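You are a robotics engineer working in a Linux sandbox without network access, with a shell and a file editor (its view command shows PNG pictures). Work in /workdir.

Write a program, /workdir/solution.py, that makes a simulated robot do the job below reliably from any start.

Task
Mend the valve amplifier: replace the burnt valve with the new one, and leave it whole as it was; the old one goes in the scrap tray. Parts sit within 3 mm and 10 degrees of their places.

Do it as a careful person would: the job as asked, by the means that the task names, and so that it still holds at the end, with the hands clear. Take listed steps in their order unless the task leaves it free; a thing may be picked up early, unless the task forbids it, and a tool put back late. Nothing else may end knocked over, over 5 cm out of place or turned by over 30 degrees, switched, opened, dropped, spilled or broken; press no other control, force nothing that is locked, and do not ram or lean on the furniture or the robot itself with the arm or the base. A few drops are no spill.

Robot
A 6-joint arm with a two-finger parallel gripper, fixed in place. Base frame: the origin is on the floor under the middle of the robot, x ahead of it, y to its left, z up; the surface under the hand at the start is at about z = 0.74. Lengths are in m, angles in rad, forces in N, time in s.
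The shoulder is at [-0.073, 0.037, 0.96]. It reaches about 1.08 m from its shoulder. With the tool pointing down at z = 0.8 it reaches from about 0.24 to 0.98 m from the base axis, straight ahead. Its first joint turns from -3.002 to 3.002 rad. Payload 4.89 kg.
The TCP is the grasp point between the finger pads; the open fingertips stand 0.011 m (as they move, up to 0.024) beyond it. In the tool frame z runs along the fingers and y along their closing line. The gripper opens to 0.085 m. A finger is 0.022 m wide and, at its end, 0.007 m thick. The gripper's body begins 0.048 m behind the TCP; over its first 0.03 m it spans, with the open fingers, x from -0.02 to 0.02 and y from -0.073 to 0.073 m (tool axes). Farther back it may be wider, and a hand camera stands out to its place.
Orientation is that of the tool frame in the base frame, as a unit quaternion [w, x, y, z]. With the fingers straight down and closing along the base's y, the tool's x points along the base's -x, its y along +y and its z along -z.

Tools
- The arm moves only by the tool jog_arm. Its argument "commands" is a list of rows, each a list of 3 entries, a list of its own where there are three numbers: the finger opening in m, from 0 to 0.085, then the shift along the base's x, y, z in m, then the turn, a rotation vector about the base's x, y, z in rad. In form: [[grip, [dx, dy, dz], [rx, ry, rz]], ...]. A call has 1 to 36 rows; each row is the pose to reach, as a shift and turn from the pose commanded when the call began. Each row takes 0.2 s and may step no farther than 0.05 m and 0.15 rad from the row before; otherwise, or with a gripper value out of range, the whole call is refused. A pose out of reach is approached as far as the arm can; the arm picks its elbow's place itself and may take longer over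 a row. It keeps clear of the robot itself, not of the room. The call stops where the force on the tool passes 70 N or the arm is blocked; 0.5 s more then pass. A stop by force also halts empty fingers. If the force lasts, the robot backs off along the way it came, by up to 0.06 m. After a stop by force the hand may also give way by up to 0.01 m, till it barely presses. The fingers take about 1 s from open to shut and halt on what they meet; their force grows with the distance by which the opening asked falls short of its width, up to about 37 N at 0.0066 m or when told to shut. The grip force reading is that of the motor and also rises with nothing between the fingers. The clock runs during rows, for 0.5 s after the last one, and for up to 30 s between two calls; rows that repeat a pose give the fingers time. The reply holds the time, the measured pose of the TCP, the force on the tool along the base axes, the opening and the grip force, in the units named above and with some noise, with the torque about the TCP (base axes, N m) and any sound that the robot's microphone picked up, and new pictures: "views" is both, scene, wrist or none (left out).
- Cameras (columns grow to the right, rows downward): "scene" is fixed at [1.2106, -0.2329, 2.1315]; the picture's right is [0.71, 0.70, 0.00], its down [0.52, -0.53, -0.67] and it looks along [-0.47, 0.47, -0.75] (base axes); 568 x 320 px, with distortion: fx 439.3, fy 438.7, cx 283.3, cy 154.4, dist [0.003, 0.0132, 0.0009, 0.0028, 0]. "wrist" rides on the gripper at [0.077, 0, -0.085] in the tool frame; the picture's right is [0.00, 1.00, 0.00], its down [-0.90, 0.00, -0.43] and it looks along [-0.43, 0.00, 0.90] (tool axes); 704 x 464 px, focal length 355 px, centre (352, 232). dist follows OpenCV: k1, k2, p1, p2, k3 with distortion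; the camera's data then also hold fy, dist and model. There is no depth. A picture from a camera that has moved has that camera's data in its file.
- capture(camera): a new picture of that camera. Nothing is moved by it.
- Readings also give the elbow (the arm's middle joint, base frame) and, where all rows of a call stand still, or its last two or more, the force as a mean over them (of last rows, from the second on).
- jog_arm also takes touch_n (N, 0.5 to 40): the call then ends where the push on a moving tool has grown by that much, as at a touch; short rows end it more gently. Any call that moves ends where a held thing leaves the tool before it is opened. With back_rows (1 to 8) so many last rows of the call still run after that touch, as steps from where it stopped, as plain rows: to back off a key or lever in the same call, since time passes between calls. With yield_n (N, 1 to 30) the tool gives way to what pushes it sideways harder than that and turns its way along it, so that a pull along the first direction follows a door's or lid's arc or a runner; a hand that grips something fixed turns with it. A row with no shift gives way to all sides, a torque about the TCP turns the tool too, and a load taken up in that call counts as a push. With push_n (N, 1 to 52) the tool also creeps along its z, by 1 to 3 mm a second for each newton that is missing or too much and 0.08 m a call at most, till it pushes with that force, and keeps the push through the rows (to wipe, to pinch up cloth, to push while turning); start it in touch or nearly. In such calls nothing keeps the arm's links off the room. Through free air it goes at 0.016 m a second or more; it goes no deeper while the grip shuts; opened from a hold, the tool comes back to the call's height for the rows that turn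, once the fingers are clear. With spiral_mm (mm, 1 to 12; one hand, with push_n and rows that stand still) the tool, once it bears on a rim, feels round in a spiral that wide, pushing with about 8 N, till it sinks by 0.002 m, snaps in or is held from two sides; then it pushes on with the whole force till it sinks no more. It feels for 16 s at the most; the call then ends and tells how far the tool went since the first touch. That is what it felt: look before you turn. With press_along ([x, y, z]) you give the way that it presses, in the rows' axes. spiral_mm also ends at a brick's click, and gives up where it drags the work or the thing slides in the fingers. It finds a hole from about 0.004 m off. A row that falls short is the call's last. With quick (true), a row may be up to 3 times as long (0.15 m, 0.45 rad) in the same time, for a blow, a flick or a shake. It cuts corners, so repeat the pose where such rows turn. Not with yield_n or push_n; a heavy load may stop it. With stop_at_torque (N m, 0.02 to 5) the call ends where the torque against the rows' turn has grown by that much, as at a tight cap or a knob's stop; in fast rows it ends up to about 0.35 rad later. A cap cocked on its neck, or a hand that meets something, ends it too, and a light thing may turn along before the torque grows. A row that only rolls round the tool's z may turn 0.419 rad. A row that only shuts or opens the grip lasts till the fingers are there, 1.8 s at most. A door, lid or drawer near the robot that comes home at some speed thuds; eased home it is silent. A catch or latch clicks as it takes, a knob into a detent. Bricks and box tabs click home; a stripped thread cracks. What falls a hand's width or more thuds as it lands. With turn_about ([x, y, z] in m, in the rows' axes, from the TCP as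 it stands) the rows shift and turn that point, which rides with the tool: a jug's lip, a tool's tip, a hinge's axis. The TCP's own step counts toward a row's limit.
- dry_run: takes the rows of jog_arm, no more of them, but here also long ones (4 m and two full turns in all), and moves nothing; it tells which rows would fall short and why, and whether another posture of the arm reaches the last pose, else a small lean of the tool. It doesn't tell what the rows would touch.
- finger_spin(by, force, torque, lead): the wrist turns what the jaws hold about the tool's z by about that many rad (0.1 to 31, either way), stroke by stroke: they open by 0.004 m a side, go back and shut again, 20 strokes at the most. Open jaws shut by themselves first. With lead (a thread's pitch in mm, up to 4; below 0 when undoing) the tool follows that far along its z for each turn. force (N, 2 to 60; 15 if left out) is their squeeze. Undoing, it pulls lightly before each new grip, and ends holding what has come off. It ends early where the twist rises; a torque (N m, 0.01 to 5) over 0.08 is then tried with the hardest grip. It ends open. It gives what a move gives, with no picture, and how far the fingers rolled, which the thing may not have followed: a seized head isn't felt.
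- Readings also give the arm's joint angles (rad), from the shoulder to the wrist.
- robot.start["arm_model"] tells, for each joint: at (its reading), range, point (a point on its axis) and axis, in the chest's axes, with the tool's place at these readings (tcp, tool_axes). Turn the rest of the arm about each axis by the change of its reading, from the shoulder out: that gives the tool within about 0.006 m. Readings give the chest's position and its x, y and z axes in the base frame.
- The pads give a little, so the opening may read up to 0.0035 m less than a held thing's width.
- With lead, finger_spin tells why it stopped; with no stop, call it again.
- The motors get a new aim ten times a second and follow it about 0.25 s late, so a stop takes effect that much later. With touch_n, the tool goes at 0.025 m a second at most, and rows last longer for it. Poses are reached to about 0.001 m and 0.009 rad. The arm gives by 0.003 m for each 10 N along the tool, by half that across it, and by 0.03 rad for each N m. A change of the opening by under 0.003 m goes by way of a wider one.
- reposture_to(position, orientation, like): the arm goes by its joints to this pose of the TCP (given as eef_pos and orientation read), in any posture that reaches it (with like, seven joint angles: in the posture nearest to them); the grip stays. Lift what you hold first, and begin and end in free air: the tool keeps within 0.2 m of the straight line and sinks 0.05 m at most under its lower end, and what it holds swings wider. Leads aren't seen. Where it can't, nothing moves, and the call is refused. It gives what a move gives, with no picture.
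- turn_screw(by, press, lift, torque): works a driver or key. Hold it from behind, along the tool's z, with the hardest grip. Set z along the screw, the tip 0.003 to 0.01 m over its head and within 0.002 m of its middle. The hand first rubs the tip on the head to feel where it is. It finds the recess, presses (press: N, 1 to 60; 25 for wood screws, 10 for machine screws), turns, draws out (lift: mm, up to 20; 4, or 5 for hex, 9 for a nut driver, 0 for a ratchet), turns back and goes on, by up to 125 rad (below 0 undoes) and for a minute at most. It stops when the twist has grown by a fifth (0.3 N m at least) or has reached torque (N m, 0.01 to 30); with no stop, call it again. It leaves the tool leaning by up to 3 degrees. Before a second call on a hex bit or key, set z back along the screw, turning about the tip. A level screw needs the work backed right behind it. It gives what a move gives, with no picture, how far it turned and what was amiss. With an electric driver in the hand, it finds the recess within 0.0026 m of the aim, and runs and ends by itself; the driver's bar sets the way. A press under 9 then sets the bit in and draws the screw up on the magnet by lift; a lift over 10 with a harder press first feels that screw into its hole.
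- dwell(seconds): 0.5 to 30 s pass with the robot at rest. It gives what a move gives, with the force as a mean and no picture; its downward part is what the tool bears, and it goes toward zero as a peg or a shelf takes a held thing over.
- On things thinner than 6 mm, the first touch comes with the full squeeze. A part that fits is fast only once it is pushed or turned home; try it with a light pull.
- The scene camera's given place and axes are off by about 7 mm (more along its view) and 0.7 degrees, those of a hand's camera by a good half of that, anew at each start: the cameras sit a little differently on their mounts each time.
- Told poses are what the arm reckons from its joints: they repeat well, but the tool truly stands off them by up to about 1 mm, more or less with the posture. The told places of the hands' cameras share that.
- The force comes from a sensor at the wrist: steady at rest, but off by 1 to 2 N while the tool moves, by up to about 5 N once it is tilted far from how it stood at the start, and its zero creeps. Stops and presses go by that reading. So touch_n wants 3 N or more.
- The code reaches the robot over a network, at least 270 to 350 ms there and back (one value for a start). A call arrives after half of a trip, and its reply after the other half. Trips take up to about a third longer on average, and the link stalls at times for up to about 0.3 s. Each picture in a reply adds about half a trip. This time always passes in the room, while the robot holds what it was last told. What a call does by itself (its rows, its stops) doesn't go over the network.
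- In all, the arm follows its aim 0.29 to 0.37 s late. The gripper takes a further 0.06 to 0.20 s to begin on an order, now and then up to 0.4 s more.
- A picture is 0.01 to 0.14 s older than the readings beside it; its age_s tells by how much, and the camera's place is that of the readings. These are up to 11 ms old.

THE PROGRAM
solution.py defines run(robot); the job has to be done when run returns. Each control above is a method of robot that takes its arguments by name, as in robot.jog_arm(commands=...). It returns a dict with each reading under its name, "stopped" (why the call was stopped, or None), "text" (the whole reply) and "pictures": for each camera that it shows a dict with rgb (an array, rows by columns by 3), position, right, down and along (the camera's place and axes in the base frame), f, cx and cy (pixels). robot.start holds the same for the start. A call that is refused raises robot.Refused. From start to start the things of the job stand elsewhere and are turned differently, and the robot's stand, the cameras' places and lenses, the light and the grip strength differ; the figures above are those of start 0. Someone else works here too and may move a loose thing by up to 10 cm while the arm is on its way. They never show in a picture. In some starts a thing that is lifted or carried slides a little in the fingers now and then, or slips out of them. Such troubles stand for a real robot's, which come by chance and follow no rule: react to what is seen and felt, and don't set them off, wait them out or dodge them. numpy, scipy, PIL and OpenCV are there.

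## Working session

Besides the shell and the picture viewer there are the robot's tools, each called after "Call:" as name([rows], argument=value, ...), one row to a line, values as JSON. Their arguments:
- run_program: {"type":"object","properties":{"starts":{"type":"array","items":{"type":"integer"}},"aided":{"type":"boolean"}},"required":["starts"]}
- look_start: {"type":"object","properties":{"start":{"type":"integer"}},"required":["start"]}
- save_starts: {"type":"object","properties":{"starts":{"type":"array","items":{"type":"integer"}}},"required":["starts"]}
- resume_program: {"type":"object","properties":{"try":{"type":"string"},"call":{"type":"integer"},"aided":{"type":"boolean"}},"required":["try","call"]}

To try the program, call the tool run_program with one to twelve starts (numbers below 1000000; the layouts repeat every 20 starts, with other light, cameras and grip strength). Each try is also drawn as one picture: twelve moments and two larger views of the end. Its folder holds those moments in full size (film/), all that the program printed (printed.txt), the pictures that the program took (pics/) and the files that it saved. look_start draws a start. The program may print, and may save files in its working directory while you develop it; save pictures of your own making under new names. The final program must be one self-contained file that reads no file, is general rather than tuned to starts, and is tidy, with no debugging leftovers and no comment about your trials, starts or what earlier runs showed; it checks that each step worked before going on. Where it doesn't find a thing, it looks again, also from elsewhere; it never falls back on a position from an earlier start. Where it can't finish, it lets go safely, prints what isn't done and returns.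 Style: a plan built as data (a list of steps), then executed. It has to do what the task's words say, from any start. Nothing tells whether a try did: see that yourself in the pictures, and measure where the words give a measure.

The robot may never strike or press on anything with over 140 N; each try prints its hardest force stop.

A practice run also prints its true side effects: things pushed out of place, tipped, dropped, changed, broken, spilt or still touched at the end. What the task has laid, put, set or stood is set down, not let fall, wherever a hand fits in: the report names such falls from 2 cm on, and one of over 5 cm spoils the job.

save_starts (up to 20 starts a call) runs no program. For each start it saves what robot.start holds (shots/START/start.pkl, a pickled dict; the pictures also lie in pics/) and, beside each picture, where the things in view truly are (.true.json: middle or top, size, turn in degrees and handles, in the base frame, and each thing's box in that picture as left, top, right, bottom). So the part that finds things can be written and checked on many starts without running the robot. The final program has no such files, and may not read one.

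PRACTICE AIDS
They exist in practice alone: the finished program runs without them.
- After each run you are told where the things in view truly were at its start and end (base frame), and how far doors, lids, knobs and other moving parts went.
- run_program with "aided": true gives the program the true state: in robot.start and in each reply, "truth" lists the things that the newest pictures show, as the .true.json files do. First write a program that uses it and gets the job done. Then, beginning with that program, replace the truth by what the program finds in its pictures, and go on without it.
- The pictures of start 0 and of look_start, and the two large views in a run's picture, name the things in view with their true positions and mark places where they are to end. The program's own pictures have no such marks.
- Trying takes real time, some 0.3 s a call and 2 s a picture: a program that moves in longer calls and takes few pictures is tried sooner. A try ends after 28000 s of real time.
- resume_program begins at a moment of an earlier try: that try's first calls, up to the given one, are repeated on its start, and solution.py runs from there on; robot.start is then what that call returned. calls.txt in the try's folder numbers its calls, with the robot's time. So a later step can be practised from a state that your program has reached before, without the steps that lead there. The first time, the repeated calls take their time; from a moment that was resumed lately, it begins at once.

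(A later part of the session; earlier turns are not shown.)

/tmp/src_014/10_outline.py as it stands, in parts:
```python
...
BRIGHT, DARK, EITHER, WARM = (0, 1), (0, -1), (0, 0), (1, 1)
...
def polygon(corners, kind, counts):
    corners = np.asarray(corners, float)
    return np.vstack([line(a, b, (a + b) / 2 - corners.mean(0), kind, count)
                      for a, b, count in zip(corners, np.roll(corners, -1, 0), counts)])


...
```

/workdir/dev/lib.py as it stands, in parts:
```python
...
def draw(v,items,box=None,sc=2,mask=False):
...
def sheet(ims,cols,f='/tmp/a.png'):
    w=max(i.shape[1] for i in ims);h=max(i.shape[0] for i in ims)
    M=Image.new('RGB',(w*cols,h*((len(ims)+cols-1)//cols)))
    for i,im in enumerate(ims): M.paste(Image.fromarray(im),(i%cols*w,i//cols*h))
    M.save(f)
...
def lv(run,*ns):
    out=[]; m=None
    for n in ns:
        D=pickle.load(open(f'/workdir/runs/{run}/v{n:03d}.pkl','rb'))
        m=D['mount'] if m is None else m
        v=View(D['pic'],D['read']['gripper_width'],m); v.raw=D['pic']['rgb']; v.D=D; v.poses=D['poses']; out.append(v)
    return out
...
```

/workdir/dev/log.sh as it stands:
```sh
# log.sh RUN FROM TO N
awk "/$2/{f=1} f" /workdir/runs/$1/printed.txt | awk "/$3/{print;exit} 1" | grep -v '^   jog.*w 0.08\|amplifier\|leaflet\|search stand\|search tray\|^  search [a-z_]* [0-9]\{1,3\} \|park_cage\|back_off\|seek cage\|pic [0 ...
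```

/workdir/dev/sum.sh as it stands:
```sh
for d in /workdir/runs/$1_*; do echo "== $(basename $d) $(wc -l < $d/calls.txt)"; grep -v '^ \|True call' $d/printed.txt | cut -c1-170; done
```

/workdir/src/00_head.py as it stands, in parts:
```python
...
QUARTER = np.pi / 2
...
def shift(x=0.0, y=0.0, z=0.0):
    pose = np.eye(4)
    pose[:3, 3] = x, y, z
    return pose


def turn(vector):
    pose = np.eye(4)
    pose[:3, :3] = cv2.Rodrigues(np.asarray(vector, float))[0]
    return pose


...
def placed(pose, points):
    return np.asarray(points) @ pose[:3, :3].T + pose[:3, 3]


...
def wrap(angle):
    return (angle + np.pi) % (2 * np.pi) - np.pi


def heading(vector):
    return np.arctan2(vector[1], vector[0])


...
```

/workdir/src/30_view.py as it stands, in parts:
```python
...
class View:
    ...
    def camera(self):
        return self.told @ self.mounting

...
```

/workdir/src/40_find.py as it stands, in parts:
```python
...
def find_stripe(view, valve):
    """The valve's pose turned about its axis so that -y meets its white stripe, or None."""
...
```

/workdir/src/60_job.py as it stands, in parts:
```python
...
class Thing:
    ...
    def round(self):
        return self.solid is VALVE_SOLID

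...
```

Call:
run_program(starts=[127,129,130,132,134,136,137,139,141,144], aided=true)

```text
start 127: the program ran to its end; ended at 596 s after 181 calls; force stops 0; side effects: none; picture: runs/023_start127/film.png
truly, at the start (base frame, m): valve middle [0.422, 0.47, 0.832], turned 0.0 degrees; valve middle [0.48, 0.47, 0.832], turned 0.0 degrees; valve middle [0.506, 0.365, 0.786], turned 44.0 degrees; valve cage middle [0.48, 0.47, 0.854], turned 0.0 degrees; burnt valve middle [0.538, 0.47, 0.832], turned 0.0 degrees; scrap top [0.63, 0.33, 0.744], turned 0.0 degrees; scrap tray middle [0.63, 0.33, 0.756], turned 0.0 degrees; valve stand middle [0.31, 0.34, 0.752], turned 0.0 degrees
truly, at the end (base frame, m): valve middle [0.422, 0.47, 0.832], turned 0.0 degrees; valve middle [0.48, 0.47, 0.832], turned 0.0 degrees; valve middle [0.513, 0.311, 0.756], turned 7.0 degrees; valve cage middle [-0.08, 0.408, 0.798], turned -4.0 degrees; burnt valve middle [0.615, 0.331, 0.759], turned -81.0 degrees; scrap top [0.63, 0.329, 0.744], turned 0.0 degrees; scrap tray middle [0.63, 0.329, 0.756], turned 0.0 degrees; amplifier chassis middle [0.48, 0.503, 0.799], turned 0.0 degrees; valve stand middle [0.31, 0.34, 0.752], turned 0.0 degrees

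start 129: the program ran to its end; ended at 617 s after 216 calls; force stops 0; side effects: none; picture: runs/023_start129/film.png
truly, at the start (base frame, m): valve middle [0.522, 0.62, 0.832], turned 0.0 degrees; valve middle [0.58, 0.62, 0.832], turned 0.0 degrees; valve middle [0.488, 0.473, 0.786], turned 143.0 degrees; valve cage middle [0.58, 0.62, 0.854], turned 0.0 degrees; burnt valve middle [0.638, 0.62, 0.832], turned 0.0 degrees; scrap top [0.73, 0.48, 0.744], turned 0.0 degrees
truly, at the end (base frame, m): valve middle [0.522, 0.62, 0.832], turned 0.0 degrees; valve middle [0.58, 0.62, 0.832], turned 0.0 degrees; valve middle [0.638, 0.62, 0.832], turned 0.0 degrees; valve cage middle [0.58, 0.62, 0.854], turned 0.0 degrees; burnt valve middle [0.743, 0.489, 0.759], turned 93.0 degrees; scrap top [0.73, 0.48, 0.744], turned 0.0 degrees; scrap tray middle [0.73, 0.48, 0.756], turned 0.0 degrees; amplifier chassis middle [0.58, 0.653, 0.799], turned 0.0 degrees; valve stand middle [0.41, 0.49, 0.752], turned 0.0 degrees

start 130: the program ran to its end; ended at 555 s after 212 calls; force stops 0; side effects: none; picture: runs/023_start130/film.png
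truly, at the start (base frame, m): valve middle [0.472, 0.57, 0.832], turned 0.0 degrees; valve middle [0.53, 0.57, 0.832], turned 0.0 degrees; valve middle [0.248, 0.532, 0.786], turned -142.0 degrees; valve cage middle [0.53, 0.57, 0.854], turned 0.0 degrees; burnt valve middle [0.588, 0.57, 0.832], turned 0.0 degrees; scrap top [0.549, 0.444, 0.744], turned 8.0 degrees; valve stand middle [0.36, 0.44, 0.752], turned 0.0 degrees; scrap tray middle [0.549, 0.444, 0.756], turned 8.0 degrees; amplifier chassis middle [0.53, 0.603, 0.799], turned 0.0 degrees
truly, at the end (base frame, m): valve middle [0.472, 0.57, 0.832], turned 0.0 degrees; valve middle [0.53, 0.57, 0.832], turned 0.0 degrees; valve middle [0.588, 0.57, 0.832], turned 0.0 degrees; valve cage middle [0.53, 0.57, 0.854], turned 0.0 degrees; burnt valve middle [0.537, 0.44, 0.759], turned 96.0 degrees; scrap top [0.549, 0.443, 0.744], turned 8.0 degrees; scrap tray middle [0.549, 0.443, 0.756], turned 8.0 degrees; amplifier chassis middle [0.53, 0.603, 0.799], turned 0.0 degrees; valve stand middle [0.36, 0.44, 0.752], turned 0.0 degrees

start 132: the program ran to its end; ended at 462 s after 185 calls; force stops 0; side effects: none; picture: runs/023_start132/film.png
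truly, at the start (base frame, m): valve middle [0.372, 0.67, 0.832], turned 0.0 degrees; valve middle [0.43, 0.67, 0.832], turned 0.0 degrees; valve middle [0.416, 0.524, 0.786], turned -143.0 degrees; valve cage middle [0.43, 0.67, 0.854], turned 0.0 degrees; burnt valve middle [0.488, 0.67, 0.832], turned 0.0 degrees; scrap top [0.58, 0.53, 0.744], turned 0.0 degrees; valve stand middle [0.26, 0.54, 0.752], turned 0.0 degrees; blue power lead middle [-0.06, 0.822, 0.742]; orange power lead middle [0.01, 0.852, 0.742]; green power plug middle [-0.113, 0.88, 0.745], turned 0.0 degrees
truly, at the end (base frame, m): valve middle [0.372, 0.67, 0.832], turned 0.0 degrees; valve middle [0.43, 0.67, 0.832], turned 0.0 degrees; valve middle [0.488, 0.67, 0.832], turned 0.0 degrees; valve cage middle [0.43, 0.67, 0.854], turned 0.0 degrees; burnt valve middle [0.568, 0.522, 0.759], turned -88.0 degrees; scrap top [0.58, 0.53, 0.744], turned 0.0 degrees; scrap tray middle [0.58, 0.53, 0.756], turned 0.0 degrees; amplifier chassis middle [0.43, 0.703, 0.799], turned 0.0 degrees; valve stand middle [0.26, 0.539, 0.752], turned 0.0 degrees

start 134: the program ran to its end; ended at 496 s after 194 calls; force stops 0; side effects: va burnt was dropped, not set down; picture: runs/023_start134/film.png
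truly, at the start (base frame, m): valve middle [0.422, 0.67, 0.832], turned 0.0 degrees; valve middle [0.48, 0.67, 0.832], turned 0.0 degrees; valve middle [0.459, 0.561, 0.786], turned 79.0 degrees; valve cage middle [0.48, 0.67, 0.854], turned 0.0 degrees; burnt valve middle [0.538, 0.67, 0.832], turned 0.0 degrees; scrap top [0.63, 0.53, 0.744], turned 0.0 degrees
truly, at the end (base frame, m): valve middle [0.422, 0.67, 0.832], turned 0.0 degrees; valve middle [0.48, 0.67, 0.832], turned 0.0 degrees; valve middle [0.538, 0.67, 0.832], turned 0.0 degrees; valve cage middle [0.48, 0.67, 0.854], turned 0.0 degrees; burnt valve middle [0.636, 0.51, 0.759], turned 84.0 degrees; scrap top [0.631, 0.53, 0.744], turned 0.0 degrees; scrap tray middle [0.631, 0.53, 0.756], turned 0.0 degrees; amplifier chassis middle [0.48, 0.703, 0.799], turned 0.0 degrees; valve stand middle [0.31, 0.54, 0.752], turned 0.0 degrees

start 136: the program ran to its end; ended at 593 s after 157 calls; force stops 0; side effects: none; picture: runs/023_start136/film.png
truly, at the start (base frame, m): valve middle [0.522, 0.67, 0.832], turned 0.0 degrees; valve middle [0.58, 0.67, 0.832], turned 0.0 degrees; valve middle [0.283, 0.6, 0.786], turned -38.0 degrees; valve cage middle [0.58, 0.67, 0.854], turned 0.0 degrees; burnt valve middle [0.638, 0.67, 0.832], turned 0.0 degrees; scrap top [0.59, 0.523, 0.744], turned -96.0 degrees; valve stand middle [0.41, 0.54, 0.752], turned 0.0 degrees
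truly, at the end (base frame, m): valve middle [0.522, 0.67, 0.832], turned 0.0 degrees; valve middle [0.58, 0.67, 0.832], turned 0.0 degrees; valve middle [0.283, 0.6, 0.786], turned -38.0 degrees; burnt valve middle [0.663, 0.678, 0.813], turned -4.0 degrees; scrap top [0.59, 0.523, 0.744], turned -96.0 degrees; scrap tray middle [0.59, 0.523, 0.756], turned -96.0 degrees; amplifier chassis middle [0.58, 0.703, 0.799], turned 0.0 degrees; valve stand middle [0.41, 0.54, 0.752], turned 0.0 degrees

start 137: the program ran to its end; ended at 704 s after 255 calls; force stops 0; side effects: none; picture: runs/023_start137/film.png
truly, at the start (base frame, m): valve middle [0.522, 0.52, 0.832], turned 0.0 degrees; valve middle [0.58, 0.52, 0.832], turned 0.0 degrees; valve middle [0.309, 0.466, 0.786], turned -139.0 degrees; valve cage middle [0.58, 0.52, 0.854], turned 0.0 degrees; burnt valve middle [0.638, 0.52, 0.832], turned 0.0 degrees; scrap top [0.73, 0.38, 0.744], turned 0.0 degrees; valve stand middle [0.41, 0.39, 0.752], turned 0.0 degrees; amplifier chassis middle [0.58, 0.553, 0.799], turned 0.0 degrees; scrap tray middle [0.73, 0.38, 0.756], turned 0.0 degrees
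truly, at the end (base frame, m): valve middle [0.522, 0.52, 0.832], turned 0.0 degrees; valve middle [0.58, 0.52, 0.832], turned 0.0 degrees; valve middle [0.638, 0.52, 0.832], turned 1.0 degrees; valve cage middle [0.58, 0.52, 0.854], turned 0.0 degrees; burnt valve middle [0.742, 0.39, 0.759], turned 92.0 degrees; scrap top [0.73, 0.38, 0.744], turned 0.0 degrees; scrap tray middle [0.73, 0.38, 0.756], turned 0.0 degrees; amplifier chassis middle [0.58, 0.553, 0.799], turned 0.0 degrees; valve stand middle [0.4, 0.385, 0.752], turned -2.0 degrees

start 139: the program ran to its end; ended at 768 s after 284 calls; force stops 0; side effects: none; picture: runs/023_start139/film.png
truly, at the start (base frame, m): valve middle [0.522, 0.62, 0.832], turned 0.0 degrees; valve middle [0.58, 0.62, 0.832], turned 0.0 degrees; valve middle [0.5, 0.509, 0.786], turned 124.0 degrees; valve cage middle [0.58, 0.62, 0.854], turned 0.0 degrees; burnt valve middle [0.638, 0.62, 0.832], turned 0.0 degrees; scrap top [0.73, 0.48, 0.744], turned 0.0 degrees
truly, at the end (base frame, m): valve middle [0.522, 0.62, 0.832], turned 0.0 degrees; valve middle [0.58, 0.62, 0.832], turned 0.0 degrees; valve middle [0.638, 0.62, 0.832], turned -2.0 degrees; valve cage middle [0.58, 0.62, 0.854], turned 0.0 degrees; burnt valve middle [0.745, 0.479, 0.759], turned 92.0 degrees; scrap top [0.73, 0.48, 0.744], turned 0.0 degrees; scrap tray middle [0.73, 0.48, 0.756], turned 0.0 degrees; amplifier chassis middle [0.58, 0.653, 0.799], turned 0.0 degrees; valve stand middle [0.412, 0.484, 0.752], turned 3.0 degrees

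start 141: the program ran to its end; ended at 667 s after 246 calls; force stops 0; side effects: none; picture: runs/023_start141/film.png
truly, at the start (base frame, m): valve middle [0.372, 0.47, 0.832], turned 0.0 degrees; valve middle [0.43, 0.47, 0.832], turned 0.0 degrees; valve middle [0.379, 0.292, 0.755], turned 49.0 degrees; valve cage middle [0.43, 0.47, 0.854], turned 0.0 degrees; burnt valve middle [0.488, 0.47, 0.832], turned 0.0 degrees; scrap top [0.58, 0.33, 0.744], turned 0.0 degrees; valve stand middle [0.292, 0.349, 0.752], turned 32.0 degrees; amplifier chassis middle [0.43, 0.504, 0.799], turned 0.0 degrees; orange power lead middle [0.01, 0.652, 0.742]; blue power lead middle [-0.06, 0.622, 0.742]
truly, at the end (base frame, m): valve middle [0.372, 0.47, 0.832], turned 0.0 degrees; valve middle [0.43, 0.47, 0.832], turned 0.0 degrees; valve middle [0.488, 0.47, 0.832], turned 1.0 degrees; valve cage middle [0.43, 0.47, 0.854], turned 0.0 degrees; burnt valve middle [0.568, 0.323, 0.759], turned -87.0 degrees; scrap top [0.58, 0.33, 0.744], turned 0.0 degrees; valve stand middle [0.294, 0.343, 0.752], turned 32.0 degrees; scrap tray middle [0.58, 0.33, 0.756], turned 0.0 degrees; amplifier chassis middle [0.43, 0.504, 0.799], turned 0.0 degrees

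start 144: the program ran to its end; ended at 455 s after 193 calls; force stops 0; side effects: none; picture: runs/023_start144/film.png
truly, at the start (base frame, m): valve middle [0.422, 0.62, 0.832], turned 0.0 degrees; valve middle [0.48, 0.62, 0.832], turned 0.0 degrees; valve middle [0.442, 0.53, 0.755], turned -70.0 degrees; valve cage middle [0.48, 0.62, 0.854], turned 0.0 degrees; burnt valve middle [0.538, 0.62, 0.832], turned 0.0 degrees; scrap top [0.63, 0.48, 0.744], turned 0.0 degrees
truly, at the end (base frame, m): valve middle [0.422, 0.62, 0.832], turned 0.0 degrees; valve middle [0.48, 0.62, 0.832], turned 0.0 degrees; valve middle [0.538, 0.62, 0.832], turned 0.0 degrees; valve cage middle [0.48, 0.62, 0.854], turned 0.0 degrees; burnt valve middle [0.618, 0.471, 0.759], turned -87.0 degrees; scrap top [0.63, 0.48, 0.744], turned 0.0 degrees; valve stand middle [0.384, 0.474, 0.752], turned -9.0 degrees; scrap tray middle [0.63, 0.48, 0.756], turned 0.0 degrees; amplifier chassis middle [0.48, 0.653, 0.799], turned 0.0 degrees
```

```bash
cd /workdir && sh dev/sum.sh 023 | grep -v sits | uniq -c
```

```text
      1 == 023_start127 181
      1 DROP plan burnt valve 0.01
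      2 Setback (take the cage off): the part slipped out of the fingers.
      1 DROP now 101
      1 Setback (lay the burnt valve in the scrap tray): dropped.
      1 Setback (lay the burnt valve in the scrap tray): the new valve is not in sight.
      1 Setback (lay the burnt valve in the scrap tray): the camera cannot get to a viewpoint.
      2 Setback (lay the burnt valve in the scrap tray): the new valve is not in sight.
      5 Setback (lay the burnt valve in the scrap tray): the hand cannot get clear.
      1 STEP lay the burnt valve in the scrap tray False call 181
      3 Setback (let go safely): the hand cannot get clear.
      1 STEP let go safely False call 181
      1 Not done: lay the burnt valve in the scrap tray; press the new valve home, stripe to the arrow; put the cage back; take the hand away.
      1 == 023_start129 216
      1 DROP plan cage 0.54
      1 DROP now 38
      1 Setback (take the cage off): the part slipped out of the fingers.
      1 Setback (press the new valve home, stripe to the arrow): the new valve's stripe was not in sight.
      1 Done.
      1 == 023_start130 212
      1 DROP plan burnt valve 0.12
      1 DROP now 59
      1 Setback (lay the burnt valve in the scrap tray): the part slipped out of the fingers.
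      2 Setback (lay the burnt valve in the scrap tray): the hand had no room to take the burnt valve.
      1 Done.
      1 == 023_start132 185
      1 DROP plan new valve 0.07
      1 DROP now 96
      1 Setback (press the new valve home, stripe to the arrow): dropped.
      1 Setback (press the new valve home, stripe to the arrow): the part slipped out of the fingers.
      1 Done.
      1 == 023_start134 194
      1 DROP plan burnt valve 0.15
      1 DROP now 58
      1 Setback (lay the burnt valve in the scrap tray): the part slipped out of the fingers.
      2 Setback (put the cage back): the part slipped out of the fingers.
      1 Done.
      1 == 023_start136 157
      1 DROP plan burnt valve 0.06
      1 DROP now 57
      1 Setback (lay the burnt valve in the scrap tray): the part slipped out of the fingers.
      9 Setback (lay the burnt valve in the scrap tray): the burnt valve is not in sight.
      1 STEP lay the burnt valve in the scrap tray False call 157
      1 Not done: lay the burnt valve in the scrap tray; press the new valve home, stripe to the arrow; put the cage back; take the hand away.
      1 == 023_start137 255
      1 DROP plan new valve 0.03
      1 DROP now 95
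      1 Setback (press the new valve home, stripe to the arrow): dropped.
      2 Setback (press the new valve home, stripe to the arrow): the new valve does not go in.
      1 Setback (press the new valve home, stripe to the arrow): the new valve has shifted in the fingers.
      1 Done.
      1 == 023_start139 284
      1 DROP plan new valve 0.21
      1 Setback (take the cage off): the part slipped out of the fingers.
      1 DROP now 127
      1 Setback (press the new valve home, stripe to the arrow): the part slipped out of the fingers.
      1 Setback (put the cage back): the part slipped out of the fingers.
      1 Done.
      1 == 023_start141 246
      1 DROP plan cage 1.31
      1 DROP now 166
      1 Setback (put the cage back): the part slipped out of the fingers.
      1 Done.
      1 == 023_start144 193
      1 DROP plan new valve 0.25
      1 DROP now 36
      1 Setback (stand the new valve ready): the part slipped out of the fingers.
      1 Done.
```

```bash
cd /workdir && sh dev/log.sh 023_start127 take_cage_off 'STEP lay' 400 | grep -v 'fit confirm\|w 0.04' | cut -c1-200 | head -90
```

```text
 > take_cage_off 23
  choose cage ([480.2, 470.5, 918.0, 89.9, 0.0, 0.0], [-0.0, -0.0, 122.5, 90.0, 0.0, 0.0]) 0.0
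   jog 31 t 72.9 1  [479.9, 470.9, 918.0, 90.0, -0.0, 0.0] w 0.0221 42.7 F [-1.66, 0.75, 0.56]  
   jog 32 t 75.2 7  [480.1, 470.9, 942.7, 90.0, -0.0, 0.0] w 0.0216 42.6 F [-0.4, 0.4, -3.7] pop 
   jog 33 t 78.0 6  [479.9, 470.8, 1013.2, 90.0, -0.0, 0.0] w 0.0 31.2 F [-0.3, 0.6, 0.1]  stopped in row 6: the held thing left th
Setback (take the cage off): the part slipped out of the fingers.
 > survey 35
  search cage 1888 [([636.2, 324.3, 740.0], 0.2), ([47.3, 522.3, 740.0], 0.15)] 16.4
  search cage 2981 [([459.6, 328.1, 767.4], 0.24), ([363.6, 328.6, 767.4], 0.18)] 15.1
  search cage 1932 [([480.2, 441.3, 862.7], 0.29), ([463.2, 435.7, 870.8], 0.24)] 8.4
  search cage 1594 [([500.2, 399.1, 945.7], 0.33), ([483.8, 401.5, 944.4], 0.25)] 6.4
  search cage 1921 [([479.7, 439.4, 841.3], 0.26), ([402.3, 423.0, 925.7], 0.25)] 8.5
  search cage 1562 [([452.2, 403.8, 925.9], 0.35), ([452.7, 403.1, 928.7], 0.33)] 6.9
  search cage 2791 [([504.0, 456.7, 824.4], 0.32), ([380.2, 416.0, 991.2], 0.3)] 11.7
  search cage 1742 [([401.4, 430.8, 895.0], 0.27), ([464.6, 405.3, 912.7], 0.27)] 7.6
  search cage 1474 [([499.1, 407.4, 919.6], 0.3), ([509.0, 409.0, 916.8], 0.3)] 6.4
  search cage 2371 [([478.9, 460.6, 795.9], 0.6), ([479.5, 460.6, 796.0], 0.6)] 10.3
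  search cage 1140 [([391.9, 491.3, 974.4], 0.15), ([408.6, 497.4, 954.6], 0.15)] 5.2
  search cage 1534 [([497.5, 493.8, 977.1], 0.25), ([464.9, 487.6, 985.5], 0.16)] 6.1
  fit <genexpr> cage 0.48 [479.3, 460.7, 795.9, -5.2, 0.6, 0.8] d [0.3, 0.0, -0.1, -0.1, -0.0, 0.6]
  fit <genexpr> cage 0.71 [480.1, 467.1, 795.6, -1.9, 0.1, 0.1] d [1.1, 6.4, 0.2, 3.2, -0.5, -0.2]
  fit seek valve 0.57 [505.0, 365.5, 740.0, 0.0, -0.0, -0.1] d [-0.9, -0.7, 0.0, 0.0, -0.0, -0.1]
 > right_cage 53
 > take_cage_off 53
  choose cage ([480.3, 471.1, 918.0, 90.1, -1.9, 0.1], [-0.0, -0.0, 122.5, 90.0, 0.0, 0.0]) 0.0
   jog 61 t 163.5 1  [480.0, 470.7, 917.2, 91.0, -1.9, 0.0] w 0.0216 42.4 F [-1.49, 0.53, 0.67] snap 
   jog 62 t 165.9 7  [480.3, 470.6, 941.9, 91.0, -1.9, 0.0] w 0.0216 42.6 F [-1.4, 0.9, -3.0] pop 
   jog 63 t 168.4 6  [480.1, 470.7, 1012.0, 91.0, -1.9, 0.0] w 0.0216 42.8 F [-0.8, 0.1, -3.2]  
   jog 64 t 169.6 1  [480.2, 470.9, 1020.5, 91.0, -1.9, 0.0] w 0.0216 42.6 F [-0.2, 0.4, -3.2]  
   jog 65 t 175.4 24  [194.5, 524.7, 1020.7, 90.4, -1.2, -0.2] w 0.0216 42.5 F [-0.6, 1.0, -3.0]  
   jog 66 t 176.6 1  [193.1, 524.5, 1020.8, 90.4, -1.2, -0.2] w 0.0216 43.2 F [-0.5, 1.1, -3.2]  
   jog 67 t 179.7 11  [193.1, 524.9, 890.4, 90.4, -1.2, -0.2] w 0.0221 42.6 F [-0.9, 0.9, -2.4]  
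   jog 68 t 185.5 24  [-84.7, 404.6, 890.5, 90.3, -0.2, 0.0] w 0.0 23.3 F [-1.9, 0.6, 0.8]  
Setback (take the cage off): the part slipped out of the fingers.
 > survey 70
   pic 74 valve cage [-0.08, 0.408, 0.798] -4.0 0
  search cage 2794 [([-79.5, 408.6, 739.8], 0.82), ([-79.5, 408.6, 739.8], 0.82)] 22.2
  search cage 4296 [([-26.0, 614.6, 767.5], 0.29), ([452.6, 329.1, 767.4], 0.24)] 20.4
  fit <genexpr> cage 0.76 [-79.7, 408.6, 739.8, -0.1, 0.1, -3.8] d [-0.2, -0.1, -0.0, -0.0, 0.0, 0.2]
  fit <genexpr> cage 0.76 [-79.8, 408.6, 739.8, -0.1, 0.1, -3.8] d [-0.3, -0.0, -0.0, 0.0, 0.1, 0.2]
  fit seek valve 0.57 [505.0, 366.0, 740.0, 0.0, -0.0, -0.1] d [-0.9, -0.2, 0.0, 0.0, -0.0, -0.1]
 > right_cage 88
 > take_cage_off 88
STEP take the cage off True call 88
 > tell_burnt_valve 88
STEP tell which valve is burnt True call 91
 > scrap_burnt_valve 91
  choose burnt valve ([552.2, 464.6, 857.3, 157.4, 57.3, 0.0], [-0.0, -15.1, 71.7, 90.0, 57.3, 0.0]) 0.1
   jog 100 t 284.6 1  [551.4, 464.3, 856.8, 157.7, 57.4, -0.0] w 0.0288 43.2 F [-2.74, -0.61, 0.35]  
DROP now 101
   jog 101 t 288.7 13  [551.9, 464.8, 868.1, 157.5, 57.3, 0.4] w 0.0288 42.3 F [-1.21, 1.51, -0.39] pop 
Setback (lay the burnt valve in the scrap tray): dropped.
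   jog 102 t 290.9 6  [551.4, 464.8, 887.3, 157.6, 57.3, 0.3] w 0.0288 42.9 F [-1.4, 1.6, -0.9]  
 > survey 102
   jog 103 t 292.8 4  [543.6, 456.4, 888.1, 149.9, 49.4, -0.3] w 0.0288 42.9 F [-1.2, 1.4, -0.3]  
   jog 104 t 298.6 24  [482.9, 394.1, 1107.3, 93.2, -8.5, -0.5] w 0.0288 42.7 F [-0.8, 0.6, -0.4]  
   jog 105 t 300.4 4  [479.8, 390.4, 1119.2, 90.1, -11.3, -0.1] w 0.0288 42.7 F [-1.2, 0.1, -1.1]  
   pic 106 burnt valve [0.48, 0.364, 1.093] -42.0 69
   jog 107 t 305.7 19  [259.9, 391.0, 1119.0, 90.1, -11.2, -0.2] w 0.0288 42.7 F [-1.0, 0.3, -0.1]  
   pic 108 burnt valve [0.26, 0.364, 1.093] -42.0 69
   jog 109 t 311.4 21  [19.3, 391.2, 1118.7, 90.1, -11.3, -0.1] w 0.0288 42.7 F [-0.8, 1.1, -1.2]  
   pic 110 burnt valve [0.019, 0.364, 1.093] -42.0 69
  fit seek valve 0.29 [505.3, 365.6, 740.0, 0.0, -0.0, 0.1] d [-0.5, -0.5, -0.0, 0.0, -0.0, 0.1]
   jog 111 t 318.6 7  [19.5, 391.6, 1039.0, 90.1, -11.3, -0.1] w 0.0288 42.6 F [-1.4, -0.2, -0.4]  
   jog 112 t 324.4 24  [311.6, 364.4, 1038.8, 90.0, -11.4, -0.4] w 0.0288 42.3 F [-1.2, 0.2, -0.5]  
   jog 113 t 328.2 14  [425.0, 286.6, 1038.9, 90.0, -11.4, -0.4] w 0.0288 42.8 F [-0.8, 0.2, -0.1]  
   pic 114 burnt valve [0.425, 0.26, 1.013] -42.0 69
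   jog 115 t 332.5 14  [585.3, 286.3, 1038.6, 90.0, -11.4, -0.4] w 0.0288 42.5 F [-0.9, 0.8, -0.2]  
   pic 116 burnt valve [0.586, 0.259, 1.012] -42.0 69
   jog 117 t 351.7 7  [585.8, 286.5, 952.6, 90.0, -11.4, -0.4] w 0.0288 42.8 F [-0.8, 0.9, 0.5]  
   jog 118 t 357.4 24  [475.3, 362.4, 953.0, 6.5, 14.2, -0.5] w 0.0288 42.9 F [-1.5, 0.7, -0.7]  
   jog 119 t 358.8 2  [473.8, 363.6, 952.7, 5.1, 14.2, -0.4] w 0.0288 42.8 F [-1.3, 0.5, 0.1]  
   pic 120 burnt valve [0.461, 0.362, 0.917] -146.0 43
   jog 121 t 364.3 20  [506.1, 334.5, 952.2, 91.0, 14.3, -0.4] w 0.0288 43.0 F [-0.9, 2.2, 0.2]  
   pic 122 burnt valve [0.507, 0.322, 0.916] -70.0 40
  fit <genexpr> valve 0.04 [509.6, 370.2, 740.0, 0.0, -0.0, -0.0] d [3.7, 4.0, -0.0, -0.0, 0.0, 0.0]
  fit <genexpr> valve 0.07 [508.8, 363.6, 746.0, -1.6, -2.7, -0.0] d [3.0, -2.6, 6.0, -1.6, -2.7, -0.0]
Setback (lay the burnt valve in the scrap tray): the new valve is not in sight.
 > survey 122
   jog 123 t 369.3 17  [661.1, 476.6, 953.2, 113.0, -11.5, -0.3] w 0.0283 42.4 F [-0.6, 0.0, -0.2]  
   jog 124 t 373.1 14  [661.1, 476.7, 1119.2, 113.0, -11.5, -0.3] w 0.0283 42.9 F [-0.9, 0.3, -0.4]  
   pic 125 burnt valve [0.672, 0.452, 1.091] -38.0 65
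   jog 126 t 376.6 10  [759.8, 406.4, 1119.7, 113.0, -11.5, -0.3] w 0.0283 42.8 F [-1.6, 0.6, -1.0]  
   pic 127 burnt valve [0.771, 0.382, 1.092] -38.0 65
Setback (lay the burnt valve in the scrap tray): the camera cannot get to a viewpoint.
 > survey 127
   jog 128 t 383.2 24  [474.2, 475.6, 1119.0, 86.1, -11.5, -0.2] w 0.0283 42.9 F [-0.4, 0.8, -0.3]  
   jog 129 t 387.9 19  [299.0, 448.0, 1119.5, 67.2, -11.5, -0.5] w 0.0283 43.4 F [-0.8, 0.5, -0.1]  
   pic 130 burnt valve [0.289, 0.423, 1.092] -84.0 65
   jog 131 t 393.3 19  [518.3, 447.6, 1118.8, 67.2, -11.7, -0.5] w 0.0283 42.6 F [-0.7, 0.3, -0.8]  
```

```bash
cd /workdir && sh dev/log.sh 023_start127 'jog 140' 'STEP lay' 400 | grep -v 'w 0.04' | cut -c1-200 | tail -42 | head -34; echo; sh dev/log.sh 023_start129 'fit_new_valve' 'Setback' 40 | grep -v jog; echo;  sh dev/log.sh 023_start137 'fit_new_valve' 'STEP' 400 | grep 'Setback\|regauge\|read_stripe\|pic.*valve\|stopped' | cut -c1-150 | head -50
```

```text
 > fit_new_valve 98
  fit confirm valve 0.54 [487.7, 472.6, 740.0, 0.0, -0.0, -0.3] d [-0.2, -0.4, 0.0, 0.0, -0.0, -0.1]
  fit confirm valve 0.52 [487.8, 472.6, 740.0, 0.0, -0.0, -0.3] d [-0.2, -0.4, 0.0, 0.0, -0.0, -0.1]
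  fit confirm valve 0.51 [488.4, 472.8, 740.1, 0.1, -0.0, -0.3] d [0.6, 0.2, 0.0, 0.0, -0.0, -0.0]
  fit confirm valve 0.52 [488.6, 472.8, 740.1, 0.1, -0.0, -0.3] d [0.8, 0.2, 0.0, 0.0, 0.0, -0.0]
  fit confirm valve 0.49 [488.1, 473.1, 740.1, 0.1, -0.0, -0.4] d [-0.4, 0.3, -0.0, -0.0, -0.0, -0.0]
  fit confirm valve 0.5 [488.1, 473.1, 740.1, 0.1, -0.0, -0.4] d [-0.4, 0.3, -0.0, -0.0, -0.0, -0.0]
  fit confirm valve 0.49 [487.3, 473.0, 740.1, 0.1, -0.0, -0.5] d [-0.8, -0.1, 0.0, 0.0, 0.0, -0.1]
  fit confirm valve 0.49 [487.3, 473.0, 740.1, 0.1, -0.0, -0.5] d [-0.9, -0.1, 0.0, 0.0, 0.0, -0.1]
  fit confirm valve 0.6 [487.8, 473.4, 740.1, 0.1, -0.0, -0.5] d [0.5, 0.4, 0.0, 0.0, 0.0, -0.1]
  fit confirm valve 0.62 [487.9, 473.4, 740.1, 0.1, -0.0, -0.5] d [0.6, 0.4, -0.0, 0.0, 0.0, -0.0]
  fit confirm valve 0.57 [488.0, 472.8, 740.1, 0.1, -0.0, -0.6] d [0.1, -0.6, -0.0, 0.0, 0.0, -0.1]
  fit confirm valve 0.58 [488.0, 472.8, 740.1, 0.1, -0.0, -0.6] d [0.1, -0.6, -0.0, 0.0, 0.0, -0.1]
  fit confirm valve 0.48 [488.7, 472.9, 740.1, 0.1, -0.0, -0.7] d [0.7, 0.1, 0.0, -0.0, -0.0, -0.1]
  fit confirm valve 0.48 [488.8, 472.8, 740.1, 0.1, -0.0, -0.7] d [0.9, 0.0, 0.0, -0.0, -0.0, -0.1]
  choose new valve ([488.7, 472.8, 819.1, 89.3, 0.1, -0.0], [0.0, 0.0, 79.0, 90.0, 0.0, 0.0]) 1.4
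  fit confirm valve 0.55 [488.0, 472.8, 740.1, 0.1, -0.0, -0.7] d [-0.7, -0.1, -0.0, 0.0, -0.0, -0.1]
  fit confirm valve 0.57 [488.0, 472.8, 740.1, 0.1, -0.0, -0.7] d [-0.7, -0.1, -0.0, 0.0, -0.0, -0.1]
  fit confirm valve 0.61 [487.7, 473.4, 740.1, 0.1, -0.0, -0.9] d [-0.2, 0.6, 0.1, -0.0, -0.0, -0.2]
  fit confirm valve 0.61 [487.7, 473.4, 740.1, 0.1, -0.0, -0.9] d [-0.2, 0.6, 0.1, -0.0, -0.0, -0.2]

  fit read_stripe striped_valve 0.61 [308.5, 465.2, 740.3, -0.0, -1.4, -139.2] d [0.2, 0.9, 0.1, 1.0, -0.4, -0.7]
Setback (press the new valve home, stripe to the arrow): dropped.
   pic 99 valve [0.579, 0.429, 1.064] 0.0 12
   pic 101 valve [0.359, 0.429, 1.063] 0.0 11
   pic 103 valve [0.12, 0.429, 1.064] 0.0 11
   pic 107 valve [0.408, 0.39, 0.832] -180.0 1
  fit regauge valve 0.39 [405.9, 391.8, 808.5, -1.9, 1.0, -179.5] d [1.1, -1.6, -1.8, -0.8, -1.2, 0.1]
   jog 111 t 284.0 24 5 [408.2, 389.1, 854.4, -90.6, -1.1, 1.1] w 0.0271 40.9 F [0.7, 0.5, 0.8]  stopped in row 16: the force on the tool
Setback (press the new valve home, stripe to the arrow): the new valve does not go in.
   pic 117 valve [0.574, 0.424, 1.06] 1.0 13
   pic 119 valve [0.354, 0.424, 1.06] 1.0 13
   pic 121 valve [0.115, 0.424, 1.06] 1.0 13
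   pic 125 valve [0.4, 0.383, 0.848] -157.0 2
  fit regauge valve 0.73 [399.1, 385.5, 805.2, 0.6, 1.7, -157.7] d [-0.8, -1.5, -2.9, -1.2, 0.6, 0.2]
   jog 129 t 358.4 24 5 [405.0, 387.0, 856.5, -69.3, 0.1, 0.7] w 0.0252 40.6 F [-0.4, 1.2, 0.3]  stopped in row 17: the force on the tool
Setback (press the new valve home, stripe to the arrow): the new valve does not go in.
   pic 135 valve [0.568, 0.429, 1.058] 2.0 9
   pic 137 valve [0.349, 0.43, 1.058] 2.0 9
   pic 139 valve [0.109, 0.431, 1.058] 2.0 9
   pic 143 valve [0.389, 0.382, 0.849] 156.0 3
  fit regauge valve 0.69 [386.5, 380.4, 806.1, 1.2, 5.1, 154.8] d [-0.3, 5.4, -1.3, 3.4, 0.0, 0.1]
   jog 147 t 433.1 24 5 [399.4, 384.0, 857.7, -115.2, -3.6, 0.5] w 0.0244 40.7 F [-0.1, 0.8, 1.0]  stopped in row 18: the force on the tool
   pic 153 valve [0.405, 0.383, 0.796] 158.0 0
  fit read_stripe striped_valve 0.65 [404.0, 382.4, 750.2, -0.5, 1.0, 157.8] d [-0.1, 0.7, 0.1, 0.7, 0.5, 2.0]
   pic 166 valve [0.404, 0.383, 0.796] 158.0 0
   pic 176 valve [0.634, 0.513, 0.879] 1.0 1
  fit regauge valve 0.19 [630.0, 514.6, 833.1, -0.6, -0.1, 0.3] d [2.2, -0.0, 0.0, -0.6, -0.3, -0.1]
Setback (press the new valve home, stripe to the arrow): the new valve has shifted in the fingers.
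   pic 179 valve [0.571, 0.419, 1.089] 1.0 11
   pic 181 valve [0.351, 0.42, 1.09] 1.0 11
   pic 183 valve [0.111, 0.42, 1.089] 1.0 11
   pic 186 valve [0.395, 0.379, 0.853] 0.0 1
  fit regauge valve 0.17 [387.9, 378.7, 806.2, 0.1, 0.8, -1.2] d [-0.4, -1.1, -0.7, -0.1, 0.5, 0.0]
   jog 190 t 560.2 24 5 [404.0, 394.0, 837.1, 89.2, -0.0, 0.3] w 0.0288 40.8 F [0.6, 0.7, 0.2]  stopped in row 11: the force on the tool
   jog 191 t 566.4 3  [401.5, 394.0, 826.6, 89.2, -0.0, 0.2] w 0.0288 40.5 F [-0.38, 0.19, 6.37]  stopped in row 3: it sank and bears agai
   pic 195 valve [0.401, 0.385, 0.796] 0.0 0
  fit read_stripe striped_valve 0.63 [399.4, 386.2, 750.6, 1.2, 0.4, -0.0] d [-0.6, 1.1, 0.4, 1.2, 0.4, 1.3]
   pic 213 valve [0.638, 0.52, 0.882] 0.0 0
  fit regauge valve 0.69 [636.3, 520.5, 838.2, 0.8, 0.5, -0.0] d [0.8, -0.6, 1.8, 0.8, 0.4, -0.1]
  fit read_stripe striped_valve 0.71 [636.5, 520.3, 838.5, 0.8, 0.5, -0.4] d [0.1, -0.2, 0.2, -0.0, -0.0, 3.6]
   pic 216 valve [0.637, 0.521, 0.858] 1.0 1
  fit regauge valve 0.7 [635.7, 521.6, 812.7, -0.2, -0.4, 0.2] d [-0.2, 0.4, -1.4, -0.3, -0.2, 0.1]
  fit read_stripe striped_valve 0.74 [635.7, 521.3, 812.6, -0.4, -0.5, -0.0] d [0.0, -0.2, -0.1, -0.2, -0.1, 3.7]
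   jog 220 t 623.3 24 5 [636.1, 520.9, 869.6, 124.9, -0.6, -0.6] w 0.0283 40.7 F [1.9, 0.5, 0.0]  stopped in row 16: the force on the tool
   jog 221 t 625.5 3  [637.6, 520.5, 865.2, 125.0, -0.2, 0.2] w 0.0283 40.7 F [3.29, -0.26, 4.65] snap stopped in row 3: it sank and bears agai
   jog 222 t 628.0 9 12 [637.6, 520.5, 865.2, 125.0, -0.3, -0.0] w 0.0283 40.8 F [-0.1, 0.8, 0.7]  stopped in row 9: the force on the tool 
   pic 226 valve [0.638, 0.52, 0.832] 1.0 0
```

```bash
cd /workdir && grep -n 'pic [0-9]* \(valve\|.*| valve\)\|Setback\|^ >' runs/023_start127/printed.txt | tail -32 | grep -v 'back_off\|park' | cut -c1-170; grep -B14 -m1 'hand cannot get' runs/023_start127/printed.txt | cut -c1-170; sh dev/log.sh 023_start137 'jog 111' 'Setback' | cut -c1-200; awk '/> fit_new_valve 98/{f=1} f' runs/023_start129/printed.txt | grep -o 'pic [0-9]*' | head -7 | tr '\n' ' '
```

```text
231: > survey 122
237:Setback (lay the burnt valve in the scrap tray): the camera cannot get to a viewpoint.
240: > survey 127
296:Setback (lay the burnt valve in the scrap tray): the new valve is not in sight.
299: > survey 146
355:Setback (lay the burnt valve in the scrap tray): the new valve is not in sight.
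358: > survey 165
373: > scrap_burnt_valve 172
377:   pic 176 valve [0.513, 0.311, 0.756] 7.0 92 | burnt valve [0.608, 0.331, 0.806] -155.0 65
387: > check_scrap 181
388:Setback (lay the burnt valve in the scrap tray): the hand cannot get clear.
390:Setback (lay the burnt valve in the scrap tray): the hand cannot get clear.
392:Setback (lay the burnt valve in the scrap tray): the hand cannot get clear.
394:Setback (lay the burnt valve in the scrap tray): the hand cannot get clear.
396:Setback (lay the burnt valve in the scrap tray): the hand cannot get clear.
399:Setback (let go safely): the hand cannot get clear.
401:Setback (let go safely): the hand cannot get clear.
403:Setback (let go safely): the hand cannot get clear.
   jog 173 t 574.8 24  [420.3, 458.4, 976.5, 57.3, -22.8, -0.2] w 0.0283 42.6 F [-1.5, 0.6, -0.1]  
   jog 174 t 580.6 24  [636.8, 336.5, 833.5, 1.7, -33.8, -0.3] w 0.0283 42.7 F [-1.0, 1.3, 0.0]  
   jog 175 t 581.8 1  [643.3, 331.3, 833.3, 0.1, -34.6, -0.3] w 0.0283 42.7 F [-1.0, 1.0, -0.7]  
   pic 176 valve [0.513, 0.311, 0.756] 7.0 92 | burnt valve [0.608, 0.331, 0.806] -155.0 65
  fit regauge burnt_valve 0.2 [570.8, 330.2, 820.0, -71.4, 69.3, -67.6] d [0.6, -0.0, -1.2, 0.2, -1.3, -0.0]
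  search burnt_valve 27 [([567.3, 331.4, 786.9], 0.81), ([563.6, 332.3, 801.5], 0.45)] 0.4
  fit confirm tray 0.73 [629.2, 330.4, 740.0, -0.0, 0.0, -0.2] d [-0.9, 0.7, -0.1, -0.0, -0.0, -0.0]
  fit confirm tray 0.73 [629.2, 330.4, 740.0, -0.0, 0.0, -0.2] d [-0.9, 0.7, -0.1, -0.0, -0.0, -0.0]
   jog 177 t 584.7 5  [657.6, 330.6, 833.8, 0.4, -60.8, 0.6] w 0.0283 43.1 F [-0.9, 1.3, -0.7]  
   jog 178 t 588.6 15 4 [657.3, 330.6, 775.2, 0.4, -60.9, 0.6] w 0.0283 42.8 F [-1.2, 1.8, -0.5]  
   jog 179 t 590.6 17 3 [657.6, 330.5, 772.4, 0.4, -60.9, 0.5] w 0.0283 43.3 F [-1.4, 1.4, 0.2]  stopped in row 5: the force on the tool 
   jog 180 t 592.1 1  [657.6, 330.4, 772.4, 0.4, -60.9, 0.5] w 0.042 0.1 F [-1.43, 1.46, 0.29]  
   jog 181 t 595.7 13  [658.1, 330.3, 822.3, 0.4, -60.8, 0.5] w 0.042 0.1 F [-1.2, 1.4, 0.2]  
 > check_scrap 181
Setback (lay the burnt valve in the scrap tray): the hand cannot get clear.
   jog 111 t 284.0 24 5 [408.2, 389.1, 854.4, -90.6, -1.1, 1.1] w 0.0271 40.9 F [0.7, 0.5, 0.8]  stopped in row 16: the force on the tool
   jog 112 t 301.6 3  [405.6, 384.8, 856.7, -91.2, -1.2, 2.1] w 0.0256 40.6 F [0.32, 0.73, 7.94]  
Setback (press the new valve home, stripe to the arrow): the new valve does not go in.
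pic 100 pic 102 pic 104 pic 108 pic 111 pic 113 pic 116 
```

```bash
cd /workdir && cat > /tmp/s.py <<'E'
exec(open('/workdir/dev/lib.py').read())
ims=[]
for n in (100,102,104,108,111,113,116):
    v,=lv('023_start129',n); p=v.poses['new valve']; T=shift(*p[:3,3])@turn(Z*np.radians(143))
    eye=placed(inv(T),v.camera[:3,3]); print(n, np.degrees(wrap(heading(eye)+QUARTER)).round(), eye.round(3), find_stripe(v,p) is not None)
    ims.append(draw(v,[(lambda e: polygon([(0.0017 * side, -0.016, z) for side, z in ((-1, 0.0146), (1, 0.0146), (1, 0.033), (-1, 0.033))],BRIGHT,(1,0,1,0)),T)],50,4))
v,=lv('023_start136',int(sorted(glob.glob('runs/023_start136/v06*'))[-1][-7:-4])); ims.append(cv2.resize(v.raw[50:350,200:500],(400,400)))
sheet(ims,4)
E
python3 /tmp/s.py; grep 'pic [0-9]* .*valve' runs/023_start129/printed.txt | cut -c1-150 | head -12;  sh dev/log.sh 023_start136 'DROP now' 'not in sight' 30; grep 'search burnt' runs/023_start136/printed.txt | head -28 | awk '{print $3,$4,$5,$6,$7}' | tr '\n' ' '
```

```text
100 -134.0 [-0.098  0.093  0.252] False
102 140.0 [0.086 0.102 0.253] False
104 54.0 [ 0.108 -0.079  0.252] False
108 -49.0 [-0.102 -0.09   0.252] False
111 -177.0 [-0.007  0.133  0.253] False
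113 -91.0 [-0.135  0.002  0.252] False
116 97.0 [0.132 0.016 0.252] False
   pic 3 valve [0.488, 0.473, 0.786] 143.0 0 | valve cage [0.58, 0.62, 0.854] 0.0 0 | burnt valve [0.638, 0.62, 0.832] 0.0 0 | scrap [0.73, 0.48, 0.74
   pic 43 valve cage [0.275, 0.602, 0.798] 0.0 0
   pic 78 burnt valve [0.742, 0.481, 0.817] 92.0 92
   pic 87 burnt valve [0.743, 0.489, 0.759] 93.0 92
   pic 129 valve [0.261, 0.48, 0.817] 144.0 0
   pic 137 valve [0.262, 0.479, 0.786] 144.0 0
   pic 176 valve [0.639, 0.618, 0.882] 2.0 0
   pic 179 valve [0.639, 0.62, 0.859] 0.0 1
   pic 189 valve [0.638, 0.62, 0.832] 0.0 0
   pic 202 valve cage [0.581, 0.619, 0.954] 0.0 0
   pic 205 valve cage [0.581, 0.62, 0.882] 0.0 0
   pic 214 valve cage [0.58, 0.62, 0.854] 0.0 0
DROP now 57
   jog 57 t 143.5 30  [640.8, 631.9, 893.0, 95.8, 41.9, -0.1] w 0.0 24.4 F [0.14, -1.1, 0.61]  
Setback (lay the burnt valve in the scrap tray): the part slipped out of the fingers.
   jog 58 t 145.3 1  [640.8, 631.9, 893.0, 95.8, 41.9, -0.1] w 0.0419 0.1 F [0.11, -1.05, 0.47]  
   jog 59 t 148.4 11  [640.4, 632.1, 932.5, 95.8, 41.9, -0.1] w 0.0419 0.1 F [0.2, -1.2, -0.2]  
 > survey 59
   pic 62 burnt valve [0.663, 0.678, 0.813] -4.0 94
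  fit seek burnt_valve 0.11 [641.5, 627.6, 819.5, -15.2, -0.8, 5.7] d [0.2, 0.5, -0.0, 0.0, -0.0, -0.0]
Setback (lay the burnt valve in the scrap tray): the burnt valve is not in sight.
56 [([516.6, 836.0, 740.0], 0.2), 343 [([450.9, 815.7, 758.0], 0.24), 239 [([639.4, 679.4, 781.0], 0.41), 8 [([595.0, 632.5, 886.6], 0.15), 30 [([566.1, 665.4, 853.1], 0.28), 0 [] 0.0   237 [([594.4, 636.8, 796.9], 0.32), 100 [([633.2, 680.1, 785.8], 0.35), 20 [([604.9, 634.4, 867.7], 0.23), 228 [([581.3, 667.2, 792.9], 0.37), 63 [([628.0, 685.1, 854.6], 0.2), 18 [([661.9, 622.1, 790.6], 0.18), 191 [([580.5, 652.4, 788.5], 0.41), 34 [([570.0, 670.2, 852.2], 0.25), 119 [([571.7, 681.3, 885.8], 0.23), 0 [] 0.0   0 [] 0.0   118 [([666.0, 626.9, 860.5], 0.31), 0 [] 0.0   0 [] 0.0   78 [([655.4, 669.0, 788.3], 0.3), 104 [([635.6, 609.2, 771.4], 0.38), 113 [([523.1, 662.3, 919.0], 0.27), 0 [] 0.0   68 [([626.9, 760.4, 839.3], 0.25), 0 [] 0.0   136 [([633.1, 714.2, 804.0], 0.33), 41 [([462.8, 648.5, 740.0], 0.19), 
```

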